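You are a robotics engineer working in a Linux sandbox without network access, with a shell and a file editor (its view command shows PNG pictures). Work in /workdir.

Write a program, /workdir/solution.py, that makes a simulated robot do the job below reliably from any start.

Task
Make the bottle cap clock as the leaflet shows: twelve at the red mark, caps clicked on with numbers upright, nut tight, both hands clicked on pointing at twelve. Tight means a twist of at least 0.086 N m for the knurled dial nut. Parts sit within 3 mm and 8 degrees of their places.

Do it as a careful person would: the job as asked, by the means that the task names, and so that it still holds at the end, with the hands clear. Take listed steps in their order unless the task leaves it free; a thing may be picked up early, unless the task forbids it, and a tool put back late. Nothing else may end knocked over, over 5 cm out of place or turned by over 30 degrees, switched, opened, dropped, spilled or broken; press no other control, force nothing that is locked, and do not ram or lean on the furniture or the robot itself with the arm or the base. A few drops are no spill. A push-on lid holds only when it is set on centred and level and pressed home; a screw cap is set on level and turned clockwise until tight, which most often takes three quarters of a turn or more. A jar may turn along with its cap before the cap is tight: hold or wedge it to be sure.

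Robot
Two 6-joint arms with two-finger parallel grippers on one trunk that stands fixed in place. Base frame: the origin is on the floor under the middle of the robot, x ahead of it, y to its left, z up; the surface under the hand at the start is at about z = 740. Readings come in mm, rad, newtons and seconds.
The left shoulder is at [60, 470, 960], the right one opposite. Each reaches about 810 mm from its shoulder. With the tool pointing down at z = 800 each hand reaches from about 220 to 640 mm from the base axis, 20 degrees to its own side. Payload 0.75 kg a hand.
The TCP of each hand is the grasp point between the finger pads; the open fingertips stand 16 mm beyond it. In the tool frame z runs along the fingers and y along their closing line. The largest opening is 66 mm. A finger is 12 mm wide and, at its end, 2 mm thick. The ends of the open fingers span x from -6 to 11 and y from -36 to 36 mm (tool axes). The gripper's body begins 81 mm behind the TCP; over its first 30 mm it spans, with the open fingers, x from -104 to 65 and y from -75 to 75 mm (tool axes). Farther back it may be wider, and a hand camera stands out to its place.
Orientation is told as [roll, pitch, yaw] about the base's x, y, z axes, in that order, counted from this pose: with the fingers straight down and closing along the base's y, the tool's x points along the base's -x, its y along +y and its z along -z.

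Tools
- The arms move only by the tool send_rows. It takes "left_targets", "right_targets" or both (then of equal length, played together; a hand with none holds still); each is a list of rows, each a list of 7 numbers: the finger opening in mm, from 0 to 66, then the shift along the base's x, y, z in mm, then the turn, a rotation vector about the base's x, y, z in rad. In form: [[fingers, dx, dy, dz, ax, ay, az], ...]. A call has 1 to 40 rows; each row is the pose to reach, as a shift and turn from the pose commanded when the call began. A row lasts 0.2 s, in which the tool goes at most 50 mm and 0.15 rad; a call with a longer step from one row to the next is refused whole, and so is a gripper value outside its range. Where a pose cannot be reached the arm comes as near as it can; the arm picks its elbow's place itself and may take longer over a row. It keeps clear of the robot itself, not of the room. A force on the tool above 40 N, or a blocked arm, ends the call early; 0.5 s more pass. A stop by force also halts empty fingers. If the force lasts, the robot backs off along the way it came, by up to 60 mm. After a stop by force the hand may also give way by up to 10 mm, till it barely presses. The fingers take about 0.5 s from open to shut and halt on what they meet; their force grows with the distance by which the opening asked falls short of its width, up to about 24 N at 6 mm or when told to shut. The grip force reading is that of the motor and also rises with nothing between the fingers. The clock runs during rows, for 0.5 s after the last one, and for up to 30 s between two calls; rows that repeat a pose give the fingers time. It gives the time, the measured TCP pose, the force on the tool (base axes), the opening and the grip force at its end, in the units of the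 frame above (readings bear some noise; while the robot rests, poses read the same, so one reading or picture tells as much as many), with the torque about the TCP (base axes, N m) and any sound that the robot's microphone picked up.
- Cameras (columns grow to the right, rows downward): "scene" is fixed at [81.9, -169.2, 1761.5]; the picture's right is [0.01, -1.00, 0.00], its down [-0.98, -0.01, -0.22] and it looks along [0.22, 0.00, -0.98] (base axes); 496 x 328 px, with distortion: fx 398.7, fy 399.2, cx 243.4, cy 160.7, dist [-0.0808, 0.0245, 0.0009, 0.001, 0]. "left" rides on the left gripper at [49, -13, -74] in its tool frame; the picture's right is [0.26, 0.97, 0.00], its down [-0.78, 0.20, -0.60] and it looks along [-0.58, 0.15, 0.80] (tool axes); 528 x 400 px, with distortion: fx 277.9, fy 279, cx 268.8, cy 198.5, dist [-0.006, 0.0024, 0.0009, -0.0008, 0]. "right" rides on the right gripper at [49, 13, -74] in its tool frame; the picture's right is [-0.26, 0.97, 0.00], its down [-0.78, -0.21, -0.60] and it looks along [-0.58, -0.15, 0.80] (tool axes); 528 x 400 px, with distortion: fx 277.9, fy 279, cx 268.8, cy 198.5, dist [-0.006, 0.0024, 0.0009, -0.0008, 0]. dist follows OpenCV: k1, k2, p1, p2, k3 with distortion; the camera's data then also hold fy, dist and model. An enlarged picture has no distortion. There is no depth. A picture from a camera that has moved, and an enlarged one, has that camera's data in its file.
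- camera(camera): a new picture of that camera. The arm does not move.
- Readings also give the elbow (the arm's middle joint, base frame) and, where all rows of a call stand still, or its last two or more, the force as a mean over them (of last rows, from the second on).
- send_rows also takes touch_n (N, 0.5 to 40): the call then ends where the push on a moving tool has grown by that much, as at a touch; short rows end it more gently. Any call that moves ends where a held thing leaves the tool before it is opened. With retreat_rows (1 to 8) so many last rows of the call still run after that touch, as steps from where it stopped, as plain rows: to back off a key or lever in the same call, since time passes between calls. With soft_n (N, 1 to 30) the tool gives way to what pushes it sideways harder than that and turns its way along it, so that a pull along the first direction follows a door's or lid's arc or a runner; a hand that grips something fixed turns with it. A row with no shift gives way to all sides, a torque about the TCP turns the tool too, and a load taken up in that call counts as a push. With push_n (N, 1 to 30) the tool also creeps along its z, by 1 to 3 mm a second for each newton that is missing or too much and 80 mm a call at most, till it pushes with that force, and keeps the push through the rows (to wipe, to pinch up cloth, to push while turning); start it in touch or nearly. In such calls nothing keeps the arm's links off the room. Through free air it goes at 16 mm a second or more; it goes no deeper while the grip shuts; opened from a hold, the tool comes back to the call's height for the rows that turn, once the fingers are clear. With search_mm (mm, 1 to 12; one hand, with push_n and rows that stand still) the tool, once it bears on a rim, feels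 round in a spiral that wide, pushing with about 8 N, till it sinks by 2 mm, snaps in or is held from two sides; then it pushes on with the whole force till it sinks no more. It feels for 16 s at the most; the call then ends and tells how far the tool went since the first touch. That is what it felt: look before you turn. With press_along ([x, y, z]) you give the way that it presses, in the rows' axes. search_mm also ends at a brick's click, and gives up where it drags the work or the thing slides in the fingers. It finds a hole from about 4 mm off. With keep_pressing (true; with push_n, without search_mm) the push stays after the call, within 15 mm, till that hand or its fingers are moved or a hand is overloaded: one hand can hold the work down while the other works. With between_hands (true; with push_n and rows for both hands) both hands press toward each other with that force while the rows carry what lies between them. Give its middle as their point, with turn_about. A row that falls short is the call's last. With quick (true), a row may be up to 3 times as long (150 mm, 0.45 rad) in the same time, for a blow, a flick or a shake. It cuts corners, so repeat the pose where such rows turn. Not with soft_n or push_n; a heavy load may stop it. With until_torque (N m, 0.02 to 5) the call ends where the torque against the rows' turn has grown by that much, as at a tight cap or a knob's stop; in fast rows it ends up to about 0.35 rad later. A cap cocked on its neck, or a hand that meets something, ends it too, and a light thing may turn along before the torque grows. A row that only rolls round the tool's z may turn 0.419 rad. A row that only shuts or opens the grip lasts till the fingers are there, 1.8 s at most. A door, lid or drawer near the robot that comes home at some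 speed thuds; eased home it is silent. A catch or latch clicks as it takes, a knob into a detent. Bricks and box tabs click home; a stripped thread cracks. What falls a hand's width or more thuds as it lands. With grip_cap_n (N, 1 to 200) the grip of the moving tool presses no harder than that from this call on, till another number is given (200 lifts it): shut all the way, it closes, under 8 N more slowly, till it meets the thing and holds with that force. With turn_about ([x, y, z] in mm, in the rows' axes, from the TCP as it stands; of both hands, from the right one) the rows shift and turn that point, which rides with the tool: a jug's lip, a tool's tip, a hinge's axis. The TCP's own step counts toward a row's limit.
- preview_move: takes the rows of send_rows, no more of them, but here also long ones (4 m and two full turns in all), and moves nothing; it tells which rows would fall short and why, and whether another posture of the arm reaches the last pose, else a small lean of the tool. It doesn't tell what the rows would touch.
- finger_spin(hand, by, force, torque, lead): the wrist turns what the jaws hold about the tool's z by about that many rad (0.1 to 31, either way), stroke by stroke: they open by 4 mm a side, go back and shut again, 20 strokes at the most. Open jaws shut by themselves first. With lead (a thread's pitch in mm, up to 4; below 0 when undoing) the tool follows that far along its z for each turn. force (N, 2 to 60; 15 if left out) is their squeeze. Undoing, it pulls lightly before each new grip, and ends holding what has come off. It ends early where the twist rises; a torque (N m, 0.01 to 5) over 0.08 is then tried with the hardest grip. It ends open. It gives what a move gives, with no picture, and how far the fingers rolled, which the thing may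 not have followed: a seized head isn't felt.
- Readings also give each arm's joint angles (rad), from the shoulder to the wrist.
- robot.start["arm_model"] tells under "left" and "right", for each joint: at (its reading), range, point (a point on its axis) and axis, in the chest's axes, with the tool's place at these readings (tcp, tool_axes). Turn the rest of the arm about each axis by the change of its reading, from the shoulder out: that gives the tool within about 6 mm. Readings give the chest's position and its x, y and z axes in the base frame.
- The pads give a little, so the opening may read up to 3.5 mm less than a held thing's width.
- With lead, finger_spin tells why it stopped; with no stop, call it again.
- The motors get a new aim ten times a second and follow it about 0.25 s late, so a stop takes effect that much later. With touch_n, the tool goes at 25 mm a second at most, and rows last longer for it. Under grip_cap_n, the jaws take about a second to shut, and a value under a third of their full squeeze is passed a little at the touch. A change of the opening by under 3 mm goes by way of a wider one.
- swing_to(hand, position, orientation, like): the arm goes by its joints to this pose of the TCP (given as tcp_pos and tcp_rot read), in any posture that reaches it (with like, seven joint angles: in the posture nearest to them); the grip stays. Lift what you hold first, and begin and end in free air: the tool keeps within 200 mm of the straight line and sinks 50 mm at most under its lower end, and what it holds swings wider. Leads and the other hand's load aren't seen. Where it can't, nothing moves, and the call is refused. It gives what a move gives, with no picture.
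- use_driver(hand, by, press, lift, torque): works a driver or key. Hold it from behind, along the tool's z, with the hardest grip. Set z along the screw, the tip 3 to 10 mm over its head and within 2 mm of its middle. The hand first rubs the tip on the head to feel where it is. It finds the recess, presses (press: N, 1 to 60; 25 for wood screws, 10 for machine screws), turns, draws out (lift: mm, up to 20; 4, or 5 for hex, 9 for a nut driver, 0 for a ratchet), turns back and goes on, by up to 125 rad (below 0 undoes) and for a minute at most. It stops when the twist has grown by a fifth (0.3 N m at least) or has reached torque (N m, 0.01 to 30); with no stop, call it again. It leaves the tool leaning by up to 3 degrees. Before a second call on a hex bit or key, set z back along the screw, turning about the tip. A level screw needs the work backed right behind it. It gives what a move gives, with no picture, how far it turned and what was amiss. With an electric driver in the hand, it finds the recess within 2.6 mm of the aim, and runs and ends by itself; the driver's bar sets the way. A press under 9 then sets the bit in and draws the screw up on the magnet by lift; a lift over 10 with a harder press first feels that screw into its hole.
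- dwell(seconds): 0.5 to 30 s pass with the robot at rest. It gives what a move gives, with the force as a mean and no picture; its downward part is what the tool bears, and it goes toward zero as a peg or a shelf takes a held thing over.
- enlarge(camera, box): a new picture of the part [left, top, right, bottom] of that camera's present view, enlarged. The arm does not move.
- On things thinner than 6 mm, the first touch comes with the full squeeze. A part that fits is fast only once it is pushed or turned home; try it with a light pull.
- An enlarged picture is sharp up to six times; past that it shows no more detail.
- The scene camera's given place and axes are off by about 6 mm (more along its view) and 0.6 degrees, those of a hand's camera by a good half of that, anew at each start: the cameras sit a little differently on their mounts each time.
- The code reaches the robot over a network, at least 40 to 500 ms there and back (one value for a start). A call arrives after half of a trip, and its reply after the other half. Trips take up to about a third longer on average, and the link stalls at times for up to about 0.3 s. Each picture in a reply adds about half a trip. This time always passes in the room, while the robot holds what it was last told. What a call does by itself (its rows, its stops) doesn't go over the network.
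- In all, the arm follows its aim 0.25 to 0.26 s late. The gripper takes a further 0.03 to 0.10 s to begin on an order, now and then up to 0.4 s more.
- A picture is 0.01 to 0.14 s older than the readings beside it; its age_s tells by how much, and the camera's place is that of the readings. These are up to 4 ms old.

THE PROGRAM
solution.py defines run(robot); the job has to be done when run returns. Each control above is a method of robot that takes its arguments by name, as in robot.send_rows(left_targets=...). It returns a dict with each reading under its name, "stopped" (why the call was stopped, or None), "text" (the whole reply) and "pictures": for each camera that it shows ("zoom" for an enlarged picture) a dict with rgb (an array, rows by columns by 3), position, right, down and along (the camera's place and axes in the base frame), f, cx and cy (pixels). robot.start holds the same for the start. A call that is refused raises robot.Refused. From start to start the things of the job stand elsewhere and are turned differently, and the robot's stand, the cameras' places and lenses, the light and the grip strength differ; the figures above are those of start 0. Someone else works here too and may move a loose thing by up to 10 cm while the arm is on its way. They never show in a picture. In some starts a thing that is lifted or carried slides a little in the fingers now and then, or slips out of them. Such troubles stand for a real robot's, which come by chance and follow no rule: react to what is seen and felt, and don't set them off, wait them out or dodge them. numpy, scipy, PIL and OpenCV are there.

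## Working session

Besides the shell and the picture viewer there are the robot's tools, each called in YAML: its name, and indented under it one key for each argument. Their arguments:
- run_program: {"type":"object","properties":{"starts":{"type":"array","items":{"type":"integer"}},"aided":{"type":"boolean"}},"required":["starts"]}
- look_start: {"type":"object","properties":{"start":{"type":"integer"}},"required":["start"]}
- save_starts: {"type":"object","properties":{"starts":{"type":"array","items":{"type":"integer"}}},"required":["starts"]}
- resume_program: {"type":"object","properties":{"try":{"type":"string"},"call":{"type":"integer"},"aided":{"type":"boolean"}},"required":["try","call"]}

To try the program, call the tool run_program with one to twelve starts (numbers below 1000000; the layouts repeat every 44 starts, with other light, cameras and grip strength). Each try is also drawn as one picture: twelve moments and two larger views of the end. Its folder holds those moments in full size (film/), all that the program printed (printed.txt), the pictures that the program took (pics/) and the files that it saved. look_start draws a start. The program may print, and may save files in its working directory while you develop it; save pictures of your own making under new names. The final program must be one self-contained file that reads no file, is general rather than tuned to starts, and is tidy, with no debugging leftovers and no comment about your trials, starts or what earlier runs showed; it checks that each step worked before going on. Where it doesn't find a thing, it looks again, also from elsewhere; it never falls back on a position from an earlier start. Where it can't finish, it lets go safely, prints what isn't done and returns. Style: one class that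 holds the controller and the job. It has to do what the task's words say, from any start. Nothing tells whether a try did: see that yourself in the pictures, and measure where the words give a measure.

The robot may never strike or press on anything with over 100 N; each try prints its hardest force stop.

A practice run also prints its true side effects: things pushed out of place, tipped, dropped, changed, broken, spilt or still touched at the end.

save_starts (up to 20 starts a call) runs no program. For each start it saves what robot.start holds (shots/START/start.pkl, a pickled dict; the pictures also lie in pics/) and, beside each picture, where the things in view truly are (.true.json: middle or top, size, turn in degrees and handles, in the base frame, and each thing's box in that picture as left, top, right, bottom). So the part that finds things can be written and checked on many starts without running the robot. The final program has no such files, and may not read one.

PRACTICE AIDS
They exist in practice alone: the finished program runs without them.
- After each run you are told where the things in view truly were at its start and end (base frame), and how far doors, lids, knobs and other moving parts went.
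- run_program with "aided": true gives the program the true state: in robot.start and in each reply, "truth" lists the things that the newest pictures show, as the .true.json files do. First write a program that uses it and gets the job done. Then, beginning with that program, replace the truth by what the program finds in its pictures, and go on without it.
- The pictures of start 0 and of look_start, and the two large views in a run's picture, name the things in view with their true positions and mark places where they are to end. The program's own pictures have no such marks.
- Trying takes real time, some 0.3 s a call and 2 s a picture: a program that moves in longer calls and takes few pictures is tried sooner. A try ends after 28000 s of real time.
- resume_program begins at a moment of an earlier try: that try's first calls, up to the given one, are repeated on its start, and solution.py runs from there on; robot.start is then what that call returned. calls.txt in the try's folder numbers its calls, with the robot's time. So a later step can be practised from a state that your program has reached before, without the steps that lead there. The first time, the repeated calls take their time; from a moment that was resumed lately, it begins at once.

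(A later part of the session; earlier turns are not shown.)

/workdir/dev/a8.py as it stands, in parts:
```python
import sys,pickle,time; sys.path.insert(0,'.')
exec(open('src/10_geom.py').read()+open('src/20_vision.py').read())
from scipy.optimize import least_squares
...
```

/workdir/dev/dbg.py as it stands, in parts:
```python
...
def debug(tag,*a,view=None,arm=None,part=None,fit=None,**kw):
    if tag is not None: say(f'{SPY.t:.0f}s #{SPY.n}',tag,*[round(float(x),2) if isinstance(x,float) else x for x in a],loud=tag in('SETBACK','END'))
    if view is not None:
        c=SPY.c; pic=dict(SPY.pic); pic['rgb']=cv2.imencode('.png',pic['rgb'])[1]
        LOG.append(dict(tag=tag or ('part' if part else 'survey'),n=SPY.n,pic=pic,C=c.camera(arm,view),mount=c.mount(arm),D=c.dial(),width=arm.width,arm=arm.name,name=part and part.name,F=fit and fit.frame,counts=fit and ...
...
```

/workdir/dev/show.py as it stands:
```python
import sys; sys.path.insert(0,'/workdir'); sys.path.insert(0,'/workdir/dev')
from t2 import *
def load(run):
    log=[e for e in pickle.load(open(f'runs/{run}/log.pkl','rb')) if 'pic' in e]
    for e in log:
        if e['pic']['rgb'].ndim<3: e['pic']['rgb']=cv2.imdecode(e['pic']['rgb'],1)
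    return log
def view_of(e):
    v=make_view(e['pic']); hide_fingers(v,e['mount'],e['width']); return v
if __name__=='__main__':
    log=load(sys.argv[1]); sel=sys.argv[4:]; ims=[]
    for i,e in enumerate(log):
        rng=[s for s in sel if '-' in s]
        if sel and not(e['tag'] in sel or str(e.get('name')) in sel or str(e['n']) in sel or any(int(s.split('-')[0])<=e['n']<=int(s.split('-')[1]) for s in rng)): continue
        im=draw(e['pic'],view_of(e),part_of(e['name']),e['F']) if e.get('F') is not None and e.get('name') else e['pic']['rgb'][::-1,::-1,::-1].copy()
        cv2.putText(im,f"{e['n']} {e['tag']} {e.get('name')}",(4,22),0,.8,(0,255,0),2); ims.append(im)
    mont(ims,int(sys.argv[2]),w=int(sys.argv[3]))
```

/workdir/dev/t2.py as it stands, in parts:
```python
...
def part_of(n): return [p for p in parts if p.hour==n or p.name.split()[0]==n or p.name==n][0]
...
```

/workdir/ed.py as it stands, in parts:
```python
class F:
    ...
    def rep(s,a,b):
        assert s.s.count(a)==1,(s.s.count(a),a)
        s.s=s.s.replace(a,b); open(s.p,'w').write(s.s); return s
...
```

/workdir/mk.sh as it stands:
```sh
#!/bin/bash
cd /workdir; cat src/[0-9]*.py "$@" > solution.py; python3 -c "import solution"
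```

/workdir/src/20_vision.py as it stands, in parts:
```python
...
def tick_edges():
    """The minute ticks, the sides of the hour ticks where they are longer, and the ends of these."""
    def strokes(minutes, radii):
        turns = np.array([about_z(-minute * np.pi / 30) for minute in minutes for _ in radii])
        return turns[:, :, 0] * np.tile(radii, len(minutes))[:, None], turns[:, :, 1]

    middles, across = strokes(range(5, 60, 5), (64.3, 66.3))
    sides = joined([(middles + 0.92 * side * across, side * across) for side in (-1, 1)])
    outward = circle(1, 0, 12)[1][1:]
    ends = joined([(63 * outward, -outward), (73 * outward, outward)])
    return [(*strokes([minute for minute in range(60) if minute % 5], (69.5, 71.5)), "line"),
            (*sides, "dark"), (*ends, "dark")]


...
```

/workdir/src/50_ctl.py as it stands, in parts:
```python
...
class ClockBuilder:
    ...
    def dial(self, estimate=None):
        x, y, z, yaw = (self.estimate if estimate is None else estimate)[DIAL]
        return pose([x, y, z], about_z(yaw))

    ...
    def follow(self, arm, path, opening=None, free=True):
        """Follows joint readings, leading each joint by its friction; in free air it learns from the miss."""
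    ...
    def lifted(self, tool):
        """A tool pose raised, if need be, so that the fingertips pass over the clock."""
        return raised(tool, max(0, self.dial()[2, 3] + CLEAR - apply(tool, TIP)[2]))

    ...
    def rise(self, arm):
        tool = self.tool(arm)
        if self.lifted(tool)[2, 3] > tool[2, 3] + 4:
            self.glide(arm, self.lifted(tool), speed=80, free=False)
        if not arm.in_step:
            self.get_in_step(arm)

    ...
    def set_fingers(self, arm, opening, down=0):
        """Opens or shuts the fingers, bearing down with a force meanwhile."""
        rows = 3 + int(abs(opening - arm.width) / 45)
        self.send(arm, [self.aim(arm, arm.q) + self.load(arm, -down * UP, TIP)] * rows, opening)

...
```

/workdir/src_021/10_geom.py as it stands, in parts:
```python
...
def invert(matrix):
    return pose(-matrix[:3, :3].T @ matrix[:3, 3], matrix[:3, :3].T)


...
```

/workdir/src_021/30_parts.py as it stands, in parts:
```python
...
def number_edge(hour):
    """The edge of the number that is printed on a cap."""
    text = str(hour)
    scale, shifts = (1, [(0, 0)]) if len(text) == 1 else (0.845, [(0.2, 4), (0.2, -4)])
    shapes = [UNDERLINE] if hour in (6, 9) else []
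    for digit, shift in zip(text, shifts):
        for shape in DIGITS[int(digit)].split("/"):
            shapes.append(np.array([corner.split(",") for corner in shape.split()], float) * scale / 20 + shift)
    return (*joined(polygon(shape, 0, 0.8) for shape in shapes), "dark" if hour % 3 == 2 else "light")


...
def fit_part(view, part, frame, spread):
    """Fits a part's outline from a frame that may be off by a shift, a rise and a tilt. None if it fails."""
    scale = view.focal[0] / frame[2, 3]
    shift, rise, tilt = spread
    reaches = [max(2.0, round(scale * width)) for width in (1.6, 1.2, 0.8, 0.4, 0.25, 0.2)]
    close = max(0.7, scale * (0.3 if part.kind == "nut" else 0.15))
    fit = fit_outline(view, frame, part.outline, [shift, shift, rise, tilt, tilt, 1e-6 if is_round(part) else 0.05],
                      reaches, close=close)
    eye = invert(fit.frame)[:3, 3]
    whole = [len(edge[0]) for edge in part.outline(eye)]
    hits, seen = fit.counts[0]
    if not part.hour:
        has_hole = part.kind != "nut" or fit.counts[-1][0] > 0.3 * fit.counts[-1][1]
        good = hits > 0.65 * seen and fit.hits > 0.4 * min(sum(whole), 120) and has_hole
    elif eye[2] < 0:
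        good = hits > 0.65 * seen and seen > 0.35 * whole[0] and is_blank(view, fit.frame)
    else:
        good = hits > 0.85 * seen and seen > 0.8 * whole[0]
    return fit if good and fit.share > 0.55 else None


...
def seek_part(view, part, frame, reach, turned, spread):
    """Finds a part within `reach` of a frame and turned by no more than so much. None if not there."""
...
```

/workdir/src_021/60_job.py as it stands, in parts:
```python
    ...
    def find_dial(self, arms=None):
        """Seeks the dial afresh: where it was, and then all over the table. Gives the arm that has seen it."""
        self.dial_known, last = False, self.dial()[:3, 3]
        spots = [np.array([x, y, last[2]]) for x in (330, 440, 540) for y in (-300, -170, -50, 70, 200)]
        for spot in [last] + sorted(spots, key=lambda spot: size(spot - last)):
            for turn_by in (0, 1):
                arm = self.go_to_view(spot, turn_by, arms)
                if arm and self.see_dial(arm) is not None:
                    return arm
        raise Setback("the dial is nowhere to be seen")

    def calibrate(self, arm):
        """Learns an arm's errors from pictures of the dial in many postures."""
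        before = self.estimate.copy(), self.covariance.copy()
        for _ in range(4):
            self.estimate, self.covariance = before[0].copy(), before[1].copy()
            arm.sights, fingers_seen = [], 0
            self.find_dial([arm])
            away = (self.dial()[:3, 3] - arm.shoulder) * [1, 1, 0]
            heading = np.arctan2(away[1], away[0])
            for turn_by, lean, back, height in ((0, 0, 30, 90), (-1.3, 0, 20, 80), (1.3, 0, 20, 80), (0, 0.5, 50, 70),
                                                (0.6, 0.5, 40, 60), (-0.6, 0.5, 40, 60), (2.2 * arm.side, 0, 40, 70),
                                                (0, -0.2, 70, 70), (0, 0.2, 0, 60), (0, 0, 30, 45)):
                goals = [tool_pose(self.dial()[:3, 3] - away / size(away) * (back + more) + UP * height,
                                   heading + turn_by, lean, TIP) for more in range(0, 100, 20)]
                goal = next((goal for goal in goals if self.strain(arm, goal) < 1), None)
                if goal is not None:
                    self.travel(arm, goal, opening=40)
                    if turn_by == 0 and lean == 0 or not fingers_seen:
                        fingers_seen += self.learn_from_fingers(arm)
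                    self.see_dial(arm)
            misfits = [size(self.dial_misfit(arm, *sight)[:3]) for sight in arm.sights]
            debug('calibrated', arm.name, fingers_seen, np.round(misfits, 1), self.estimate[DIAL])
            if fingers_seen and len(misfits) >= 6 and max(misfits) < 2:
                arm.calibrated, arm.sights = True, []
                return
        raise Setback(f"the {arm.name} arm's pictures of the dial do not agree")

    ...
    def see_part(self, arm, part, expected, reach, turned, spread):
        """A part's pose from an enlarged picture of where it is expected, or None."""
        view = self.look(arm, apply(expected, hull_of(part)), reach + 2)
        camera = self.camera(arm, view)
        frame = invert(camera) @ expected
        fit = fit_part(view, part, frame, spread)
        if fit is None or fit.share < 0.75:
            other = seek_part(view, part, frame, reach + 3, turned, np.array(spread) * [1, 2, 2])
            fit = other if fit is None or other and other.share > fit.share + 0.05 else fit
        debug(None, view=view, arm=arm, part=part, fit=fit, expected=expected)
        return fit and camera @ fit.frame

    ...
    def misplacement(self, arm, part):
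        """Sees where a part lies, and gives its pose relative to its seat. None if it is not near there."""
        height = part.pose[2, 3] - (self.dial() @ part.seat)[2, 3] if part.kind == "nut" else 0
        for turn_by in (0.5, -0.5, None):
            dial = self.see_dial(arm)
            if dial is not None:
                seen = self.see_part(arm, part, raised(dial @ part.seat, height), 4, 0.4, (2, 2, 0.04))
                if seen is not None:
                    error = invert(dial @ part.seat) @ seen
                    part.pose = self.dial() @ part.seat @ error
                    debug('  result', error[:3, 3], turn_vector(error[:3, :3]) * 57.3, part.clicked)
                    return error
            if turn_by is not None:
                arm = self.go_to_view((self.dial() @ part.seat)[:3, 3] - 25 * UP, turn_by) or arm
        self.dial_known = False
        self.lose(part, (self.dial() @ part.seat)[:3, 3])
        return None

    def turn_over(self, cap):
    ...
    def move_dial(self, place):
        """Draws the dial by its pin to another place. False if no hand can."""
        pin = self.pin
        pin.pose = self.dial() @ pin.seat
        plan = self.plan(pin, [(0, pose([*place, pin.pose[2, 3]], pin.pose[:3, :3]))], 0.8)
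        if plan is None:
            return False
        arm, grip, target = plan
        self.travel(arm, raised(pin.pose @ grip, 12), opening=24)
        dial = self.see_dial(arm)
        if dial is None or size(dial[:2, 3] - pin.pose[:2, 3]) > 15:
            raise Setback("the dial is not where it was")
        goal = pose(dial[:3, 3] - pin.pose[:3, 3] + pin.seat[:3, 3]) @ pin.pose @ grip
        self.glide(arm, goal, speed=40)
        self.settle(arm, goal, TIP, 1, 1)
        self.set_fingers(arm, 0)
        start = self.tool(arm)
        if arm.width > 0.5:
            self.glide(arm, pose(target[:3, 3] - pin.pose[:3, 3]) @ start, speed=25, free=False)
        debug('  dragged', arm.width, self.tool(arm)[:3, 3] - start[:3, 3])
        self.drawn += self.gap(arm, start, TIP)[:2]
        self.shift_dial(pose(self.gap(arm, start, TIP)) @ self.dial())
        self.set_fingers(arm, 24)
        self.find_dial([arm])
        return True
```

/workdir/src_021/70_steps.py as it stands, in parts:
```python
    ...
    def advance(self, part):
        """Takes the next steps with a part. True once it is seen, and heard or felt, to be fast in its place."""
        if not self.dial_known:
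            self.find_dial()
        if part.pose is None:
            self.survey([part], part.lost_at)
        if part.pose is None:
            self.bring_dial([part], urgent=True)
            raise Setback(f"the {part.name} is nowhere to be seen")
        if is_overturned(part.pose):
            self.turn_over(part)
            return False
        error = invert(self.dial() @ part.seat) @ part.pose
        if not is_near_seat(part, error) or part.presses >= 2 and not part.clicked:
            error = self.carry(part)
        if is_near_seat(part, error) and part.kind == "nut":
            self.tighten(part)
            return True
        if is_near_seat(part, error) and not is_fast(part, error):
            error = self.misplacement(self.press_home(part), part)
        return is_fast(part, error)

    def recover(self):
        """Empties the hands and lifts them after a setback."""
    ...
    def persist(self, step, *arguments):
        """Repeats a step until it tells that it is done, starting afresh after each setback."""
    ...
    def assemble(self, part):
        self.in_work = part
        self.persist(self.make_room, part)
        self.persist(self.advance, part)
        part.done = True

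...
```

View /workdir/v/a.png

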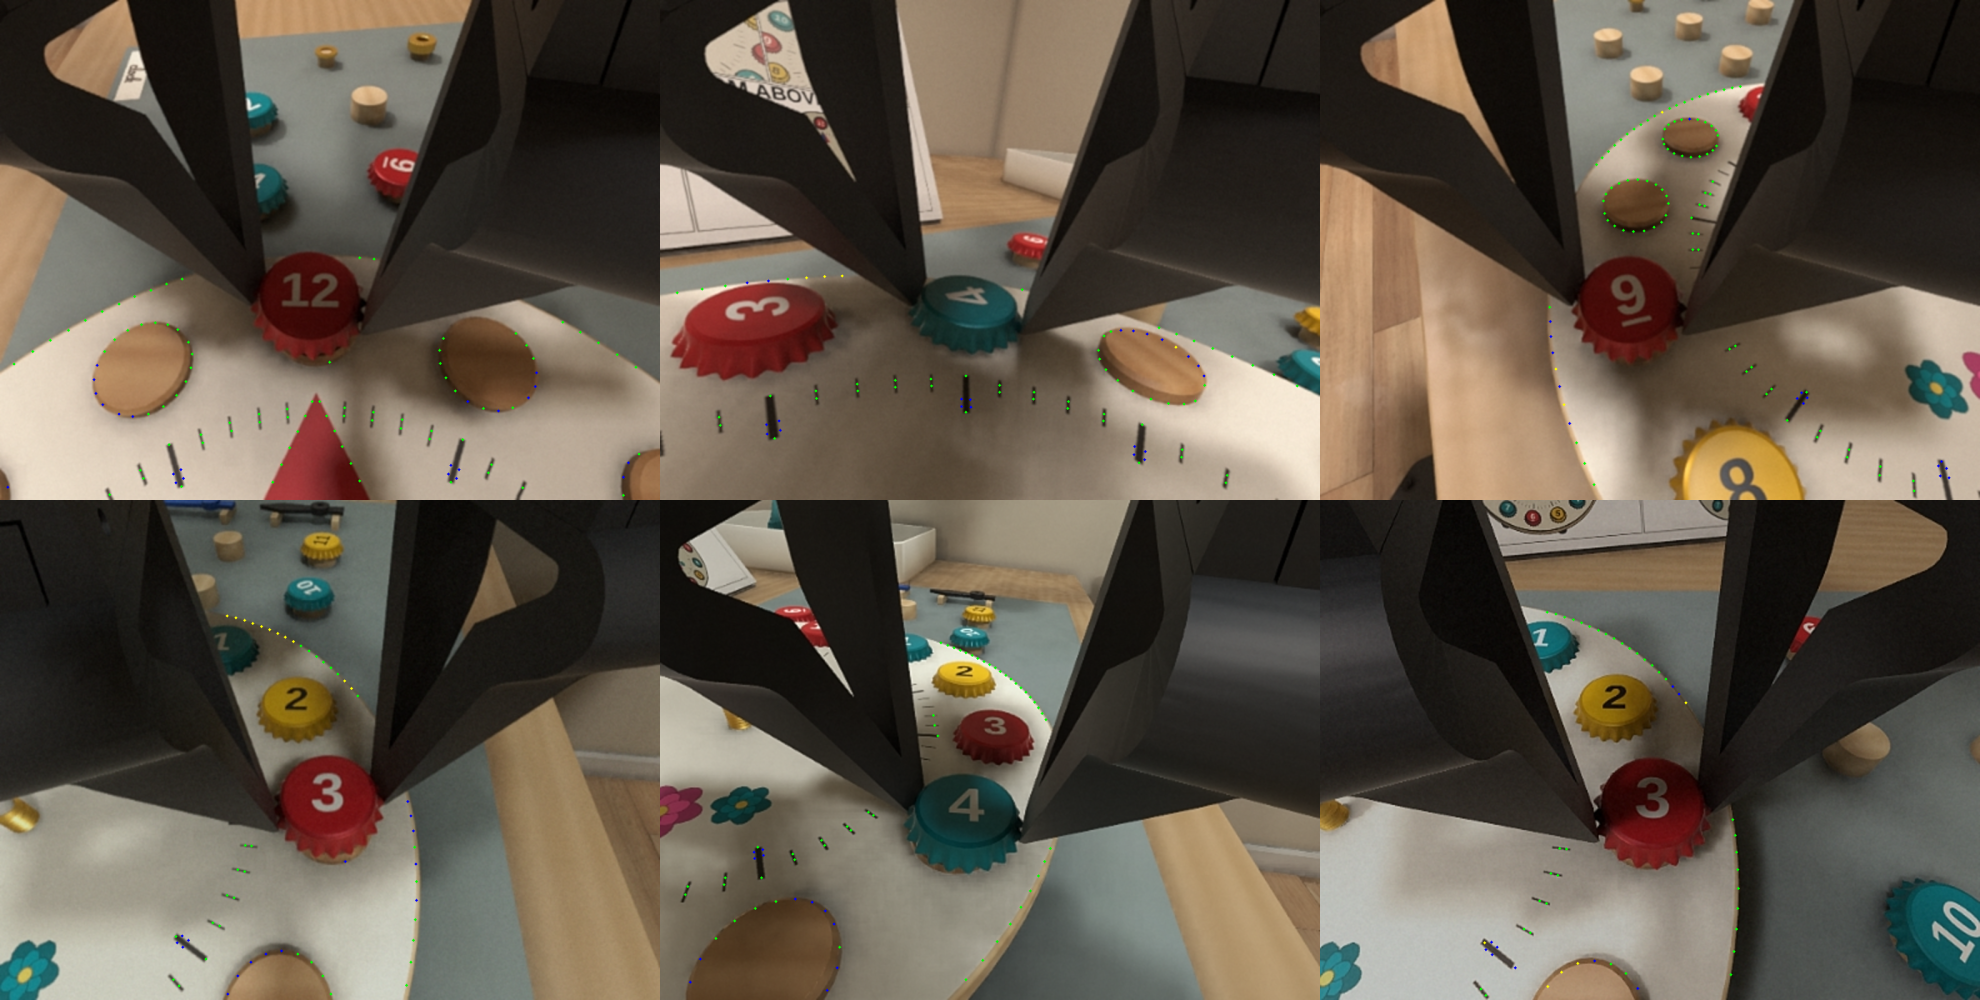

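```bash
cd /workdir && python3 - <<'E'
from ed import F
F('20_vision.py').rep('0.92 * side * across','0.68 * side * across')
p=F('30_parts.py')
p.rep('(0.845, [(0.2, 4), (0.2, -4)])','(0.845, [(0.2, 4.04), (0.2, -4.02)])')
p.rep('close = max(0.7, scale * (0.3 if part.kind == "nut" else 0.15))','close = max(0.7, scale * (0.3 if part.kind == "nut" else 0.25 if part.hour else 0.2))')
j=F('60_job.py')
j.rep('''        """Seeks the dial afresh: where it was, and then all over the table. Gives the arm that has seen it."""
        self.dial_known, last = False, self.dial()[:3, 3]
''','''        """Overlooks the dial where it was, or else seeks it all over the table. Gives the arm that has seen it."""
        last = self.dial()[:3, 3]
''')
j.rep('''            arm.sights, fingers_seen = [], 0
''','''            arm.sights, fingers_seen, self.dial_known = [], 0, False
''')
j.rep("for _ in range(4):\n            self.estimate, self.covariance","for least in (7, 6, 5, 4):\n            self.estimate, self.covariance")
j.rep("for more in range(0, 100, 20)]","for more in range(0, 180, 20)]")
j.rep("len(misfits) >= 6 and","len(misfits) >= least and")
j.rep('''        self.set_fingers(arm, 24)
        self.find_dial([arm])''','''        self.set_fingers(arm, 24)
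        self.dial_known = False
        self.find_dial([arm])''')
j.rep("np.array(spread) * [1, 2, 2])","(spread[0], 2 * spread[1], min(4 * spread[2], 0.2)))")
F('70_steps.py').rep('''        self.find_dial()
        for part in self.parts:
            if part.hour or''','''        self.dial_known = False
        self.find_dial()
        for part in self.parts:
            if part.hour or''')
E
./mk.sh dev/dbg.py dev/full.py; (python3 dev/t7.py 021_start136 021_start152 > /tmp/a.txt &  python3 dev/t7.py 021_start135 021_start144 > /tmp/b.txt; wait); cat /tmp/a.txt /tmp/b.txt | cut -c1-170 | grep -v " 30 30\.\| 30 29\." | head -60
cat > dev/t18.py <<'E'
from show import *
import glob,collections
W=collections.defaultdict(list)
for r in sorted(glob.glob('runs/021_*'))[:4]:
    for e in load(r[5:]):
        if e['tag']=='found' and e['name'].startswith('cap') and invert(e['F'])[2,3]>0:
            v=view_of(e); p=part_of(e['name'])
            for o in parts:
                if o.hour and o.colour==p.colour and o is not p:
                    f=seek_part(v,o,e['F'],6,np.pi,(3,5,.1))
                    if f: print('WRONG',r,e['n'],p.name,o.name,f.counts,f.share,seek_part(v,p,e['F'],6,np.pi,(3,5,.1)).share)
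            W[p.name].append(1)
print({k:len(v) for k,v in W.items()})
E
python3 dev/t18.py
```

```text
021_start136 76 0 304 75 [[0.54 0.33 0.3  0.5  0.5 ]
 [0.69 0.75 0.98 1.   1.  ]
 [0.92 1.   1.   1.   1.  ]]
 alias accepted 800 cap 11 18 18.0 [(21, 21), (1, 20), (10, 10), (0, 0), (0, 0), (0, 6)]
 alias accepted 804 cap 11 18 18.0 [(22, 22), (1, 20), (10, 10), (0, 0), (0, 0), (0, 6)]
 alias accepted 826 cap 11 6 6.0 [(35, 35), (1, 20), (8, 10), (0, 3), (1, 2), (2, 20)]
 alias accepted 826 cap 11 18 18.1 [(35, 35), (1, 20), (11, 13), (0, 0), (0, 0), (1, 20)]
021_start152 79 0 316 78 [[0.39 0.6  0.88 0.7  0.33]
 [0.64 0.88 1.   0.92 0.87]
 [0.93 1.   1.   1.   1.  ]]
021_start135 79 0 316 77 [[0.41 0.5  0.91 0.86 0.43]
 [0.72 0.88 0.96 1.   0.88]
 [0.91 1.   1.   1.   1.  ]]
 alias accepted 601 cap 9 -12 12.0 [(37, 41), (0, 0), (12, 12), (0, 2), (1, 1), (0, 40)]
021_start144 71 0 284 72 [[0.32 0.36 0.94 0.78 0.64]
 [0.57 0.9  1.   1.   0.88]
 [0.87 1.   1.   1.   1.  ]]
{'cap 12': 3, 'cap 5': 3, 'cap 2': 5, 'cap 7': 3, 'cap 9': 3, 'cap 3': 3, 'cap 6': 3, 'cap 8': 3, 'cap 1': 3, 'cap 11': 3, 'cap 4': 5, 'cap 10': 3}
```

```bash
cd /workdir && grep -B12 -A22 "cannot be brought" runs/021_start135/trace.txt | cut -c1-150; echo; grep -B14 -A34 "no longer between" runs/021_start152/trace.txt | cut -c1-190
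```

```text
364s #187   dial [-0.06  0.14 -0.07]
364s #188   held 30.2 True [-0.02  0.01  0.01] [-0.01  0.01  0.06]
375s #196   hover [-0.2  -0.51  4.86]
377s #197    down [ 3.21 -2.82  4.6 ]
378s #198    down [ 1.88 -2.22  5.07]
382s #201   dial [ 0.51  0.02 -0.09]
382s #202   held 30.2 True [ 1.41 -1.5   0.65] [ 3.2   0.52 -1.44]
387s #206   dial [ 0.18 -0.02 -0.07]
387s #207   held 30.2 True [-0.37  0.27  0.22] [0.04 0.14 0.11]
387s #207   hover [0.08 0.37 5.03]
390s #208    down [ 0.58 -0.85  5.91]
392s #209    down [ 1.51 -1.47  5.9 ]
392s #209 SETBACK the cap 12 cannot be brought to its place with this grip
396s #212 no dial
399s #214 no dial
402s #216 no dial
406s #218 no dial
415s #222   held 30.2 True [-0.01  0.01 -0.1 ] [0.06 0.09 0.  ]
421s #226    down [-1.46 -3.47  5.15]
423s #227    down [-1.31 -3.59  5.22]
429s #231 plan cap 12 right 0.5 67.32
438s #234   seen 22 [ 0.25 -0.66 -0.02] 0.0
441s #237   seen 0 [-0.17  0.02  0.23] 0.01
446s #240   at grip [ 0.09 -0.25  1.27]
447s #241   touch [ 0.5   0.35 -0.45]
448s #242   width 30.0
453s #245   dial [-0.17 -0.32  0.25]
453s #246   held 30.0 True [-1.67 -1.55  0.41] [0.65 0.76 0.26]
460s #252   dial [-0.09 -0.22  0.13]
460s #253   held 30.0 True [-0.05 -0.02  0.04] [-0.08  0.12 -0.02]
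470s #260   hover [-0.36  0.03  5.27]
472s #261    down [-0.34  1.58  5.45]
474s #262    down [-0.48  0.11  4.19]
476s #263    down [0.94 1.1  4.98]
478s #264    down [-0.01  0.74  2.95]

960s #645    down [-0.91 -0.66 -0.07]
962s #646    push 8 [-1.05 -1.34 -0.53]
  [647] send_rows ['heard: snap']
963s #647    push 14 [-1.3  -1.55 -1.54]
966s #651   result [-0.27 -0.27  0.54] [-1.19 -0.85  1.27] True
966s #651 ===== cap 11
966s #651 bring [453.09 -82.7 ] [453.09 -82.7 ] 0.0 0.0 False
966s #651 plan cap 11 right 0.0 36.6
972s #654   seen 22 [-0.72  0.03  0.52] 0.02
977s #659   seen 0 [-0.37 -0.11  0.86] 0.02
980s #661   at grip [ 0.26 -0.6   0.01]
981s #662   width 30.3
988s #665   dial [0.12 0.39 0.2 ]
988s #666   held 30.3 True [0.73 0.04 0.88] [-2.97 -1.74  0.26]
989s #667 SETBACK the cap 11 is no longer between the fingers
997s #671 dial moved [ -4.41 -11.44  -0.07] -88.43 [(72, 72), (20, 20), (89, 89), (25, 25), (17, 17), (20, 20)]
999s #674 found cap 11 [ 522.5  -144.71  784.28] 3.14
999s #674 survey right [ 513.95 -151.04  778.18] []
999s #674 turn over cap 11 right
1009s #676   seen 22 [ 0.44 -0.12 -0.09] 3.13
1013s #679   seen 0 [-0.08  0.41  0.31] 3.14
1024s #688   at grip [ 0.44  0.17 -0.17]
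1025s #689   width 30.3
1027s #691   held 30.3 True [ 0.48  0.19 -0.85] [ 1.16  2.35 -0.08]
1027s #691   meeting 0.73 [ 0.62  0.62  1.76  2.13  1.2  -0.63] [-0.68  0.51  1.63 -1.41  0.89 -1.51]
1050s #701   off [-0.43 -4.   -2.87] [ 0.5   0.06 -0.12]
1054s #705   width 30.3
1069s #710 no dial
1072s #712 no dial
1075s #714 no dial
1078s #716 no dial
1080s #718 dial moved [-3.86  1.02  0.4 ] -85.33 [(60, 70), (18, 20), (36, 48), (6, 9), (2, 8), (1, 7)]
1084s #720   held 30.3 True [ 2.28 -0.77 -1.25] [ 0.23 -0.22  0.13]
1090s #725    down [0.86 0.91 1.9 ]
1092s #726    down [ 1.55 -1.24  1.37]
1094s #727    down [ 0.67 -0.57  1.32]
1097s #729 plan cap 11 right 0.0 -4.78
1107s #733   seen 22 [ 0.22 -1.77  0.02] 0.03
1116s #741   seen 0 [-0.02  0.18  0.23] 0.03
1116s #741   at grip [-0.02 -0.58  0.53]
1118s #742   touch [0.39 0.03 0.65]
1119s #743   width 30.3
1127s #746 dial? [(45, 57), (0, 0), (28, 28), (1, 10), (1, 6), (0, 5)]
1127s #746 no dial
1134s #749 dial moved [ 5.57 -1.18  0.09] -88.46 [(59, 59), (20, 20), (73, 73), (24, 24), (15, 15), (20, 20)]
1139s #751   dial [-0.05 -0.65  0.81]
1139s #752   held 30.3 True [0.76 0.45 1.08] [ 0.28 -1.5  -0.08]
1143s #756   dial [ 0.   -0.42  0.93]
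1143s #757   held 30.3 True [0.1  0.   0.19] [-0.11 -0.21  0.1 ]
```

```bash
cd /workdir && python3 - <<'E'
import pickle,re,numpy as np
R=pickle.load(open(f'runs/021_start152/replies.pkl','rb'))
for n in range(663,672):
    name,kw,r=R[n-1]
    rows=kw.get('right_targets')
    print(n,name,r.get('time'),r.get('right_tcp_pos'),r.get('right_contact_force'),r.get('right_gripper_width'),rows and (len(rows),np.round(rows[-1],3).tolist()),[l for l in r['text'].split('\n') if 'heard' in l])
E
ls runs/021_start152/pics | awk -F_ '$1>=664 && $1<=675' | grep png; python3 dev/show.py 021_start152 4 480 659-679
```

```text
663 send_rows 983.0 [391.8, -313.2, 836.3] [-0.8, -0.2, 0.7] 30.3 (7, [0.0, -2.291, 0.167, 57.666, 0.005, 0.002, 0.006]) []
664 send_rows 987.7 [509.3, -165.5, 794.5] [1.3, 0.8, -0.7] 30.3 (20, [0.0, 118.263, 148.1, -28.729, -0.031, 0.063, -1.267]) []
665 camera None None None None None []
666 enlarge None None None None None []
667 send_rows 989.3 [513.0, -159.1, 807.8] [0.2, 0.7, 5.9] 3.7 (3, [0.0, 0.516, 1.607, -3.927, 0.024, -0.029, -0.004]) []
668 send_rows 990.5 [511.9, -159.0, 805.1] [3.5, 2.3, -0.3] 29.9 (3, [30.0, 2.161, 4.409, 12.686, 0.019, -0.021, 0.002]) []
669 send_rows 992.2 [511.5, -158.1, 828.8] [3.1, 2.6, -0.1] 29.9 (5, [30.0, -1.725, -0.104, 22.055, 0.0, 0.008, 0.003]) []
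670 send_rows 996.8 [430.1, -104.8, 880.6] [-2.5, -2.6, -0.2] 66.0 (20, [66.0, -80.119, 54.241, 49.794, -0.013, -0.151, 1.412]) []
671 camera None None None None None []
669_right.png
670_zoom.png
673_zoom.png
```

View /workdir/v/a.png

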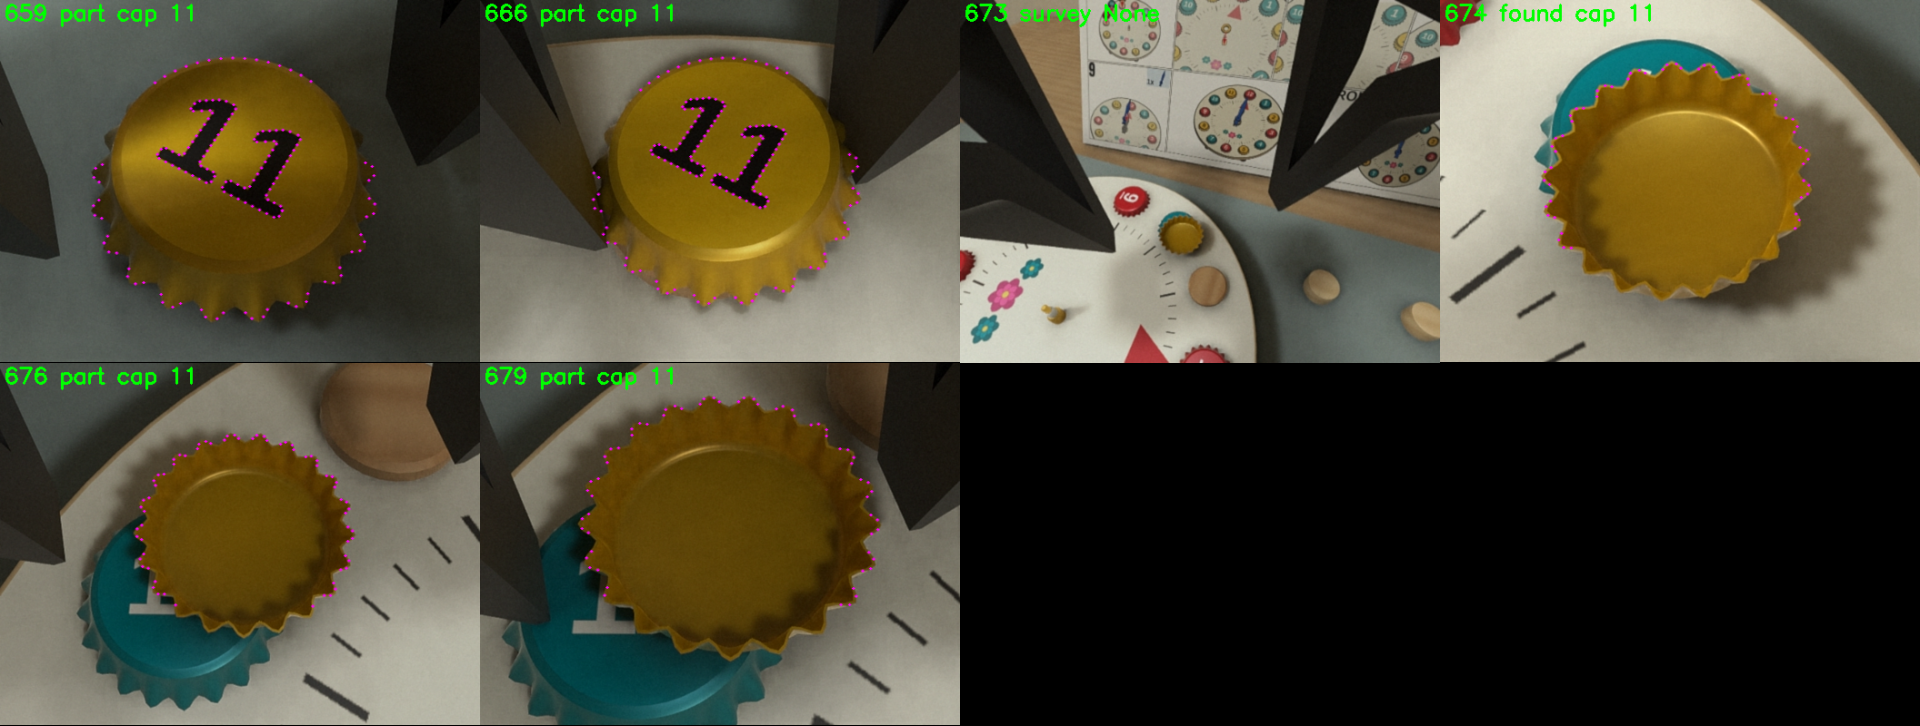

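```bash
cd /workdir && cat > dev/chaos.py <<'E'

RNG=None; DROPS={}
_line_up=ClockBuilder.line_up
def _lu(c,arm,target):
    part=arm.part
    if DROPS.get(part.name,0)>0:
        DROPS[part.name]-=1
        goal=c.dial()@target@invert(arm.held); c.rise(arm); arm.parked=False
        path=c.path(arm,[c.lifted(goal)],150); k=int(RNG.uniform(0.05,0.95)*len(path))
        debug('CHAOS',part.name,k,len(path))
        if k: c.follow(arm,path[:k])
        p,arm.part=arm.part,None
        c.follow(arm,path[k:k+3],arm.width+8); arm.part=p
        c.set_fingers(arm,0)
    return _line_up(c,arm,target)
ClockBuilder.line_up=_lu
_survey=ClockBuilder.survey
def _sv(c,parts,near=None):
    _survey(c,parts,near)
    if near is not None:
        key=parts[0].name.split()[0]
        debug('  truth',[t for t in (SPY.truth or []) if key in str(t.get('name')) and key!='cap'])
ClockBuilder.survey=_sv
def body(c,rb):
    global RNG
    RNG=np.random.default_rng(int(abs(rb.start['right_tcp_pos'][0]*1000+rb.start['left_tcp_pos'][1]*77)))
    c.persist(c.prepare)
    for p in c.parts[12:]:
        DROPS[p.name]=2
        try: c.assemble(p); debug('END',p.name,'done')
        except Setback as e:
            debug('END',p.name,'FAILED',e)
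            with suppress(Setback): c.recover()
    c.persist(c.withdraw)
E
sed -i "s/if tag is not None: say(\(.*\),loud=tag in('SETBACK','END'))/if tag is not None: say(\1,loud=tag in LOUD)/; s/^LOG=\[\]; /LOUD=('SETBACK','END'); LOG=[]; /" dev/dbg.py; echo "LOUD=('END',)" >> dev/chaos.py
./mk.sh dev/dbg.py dev/chaos.py; rm -f trace.txt
```

```text
(no output)
```

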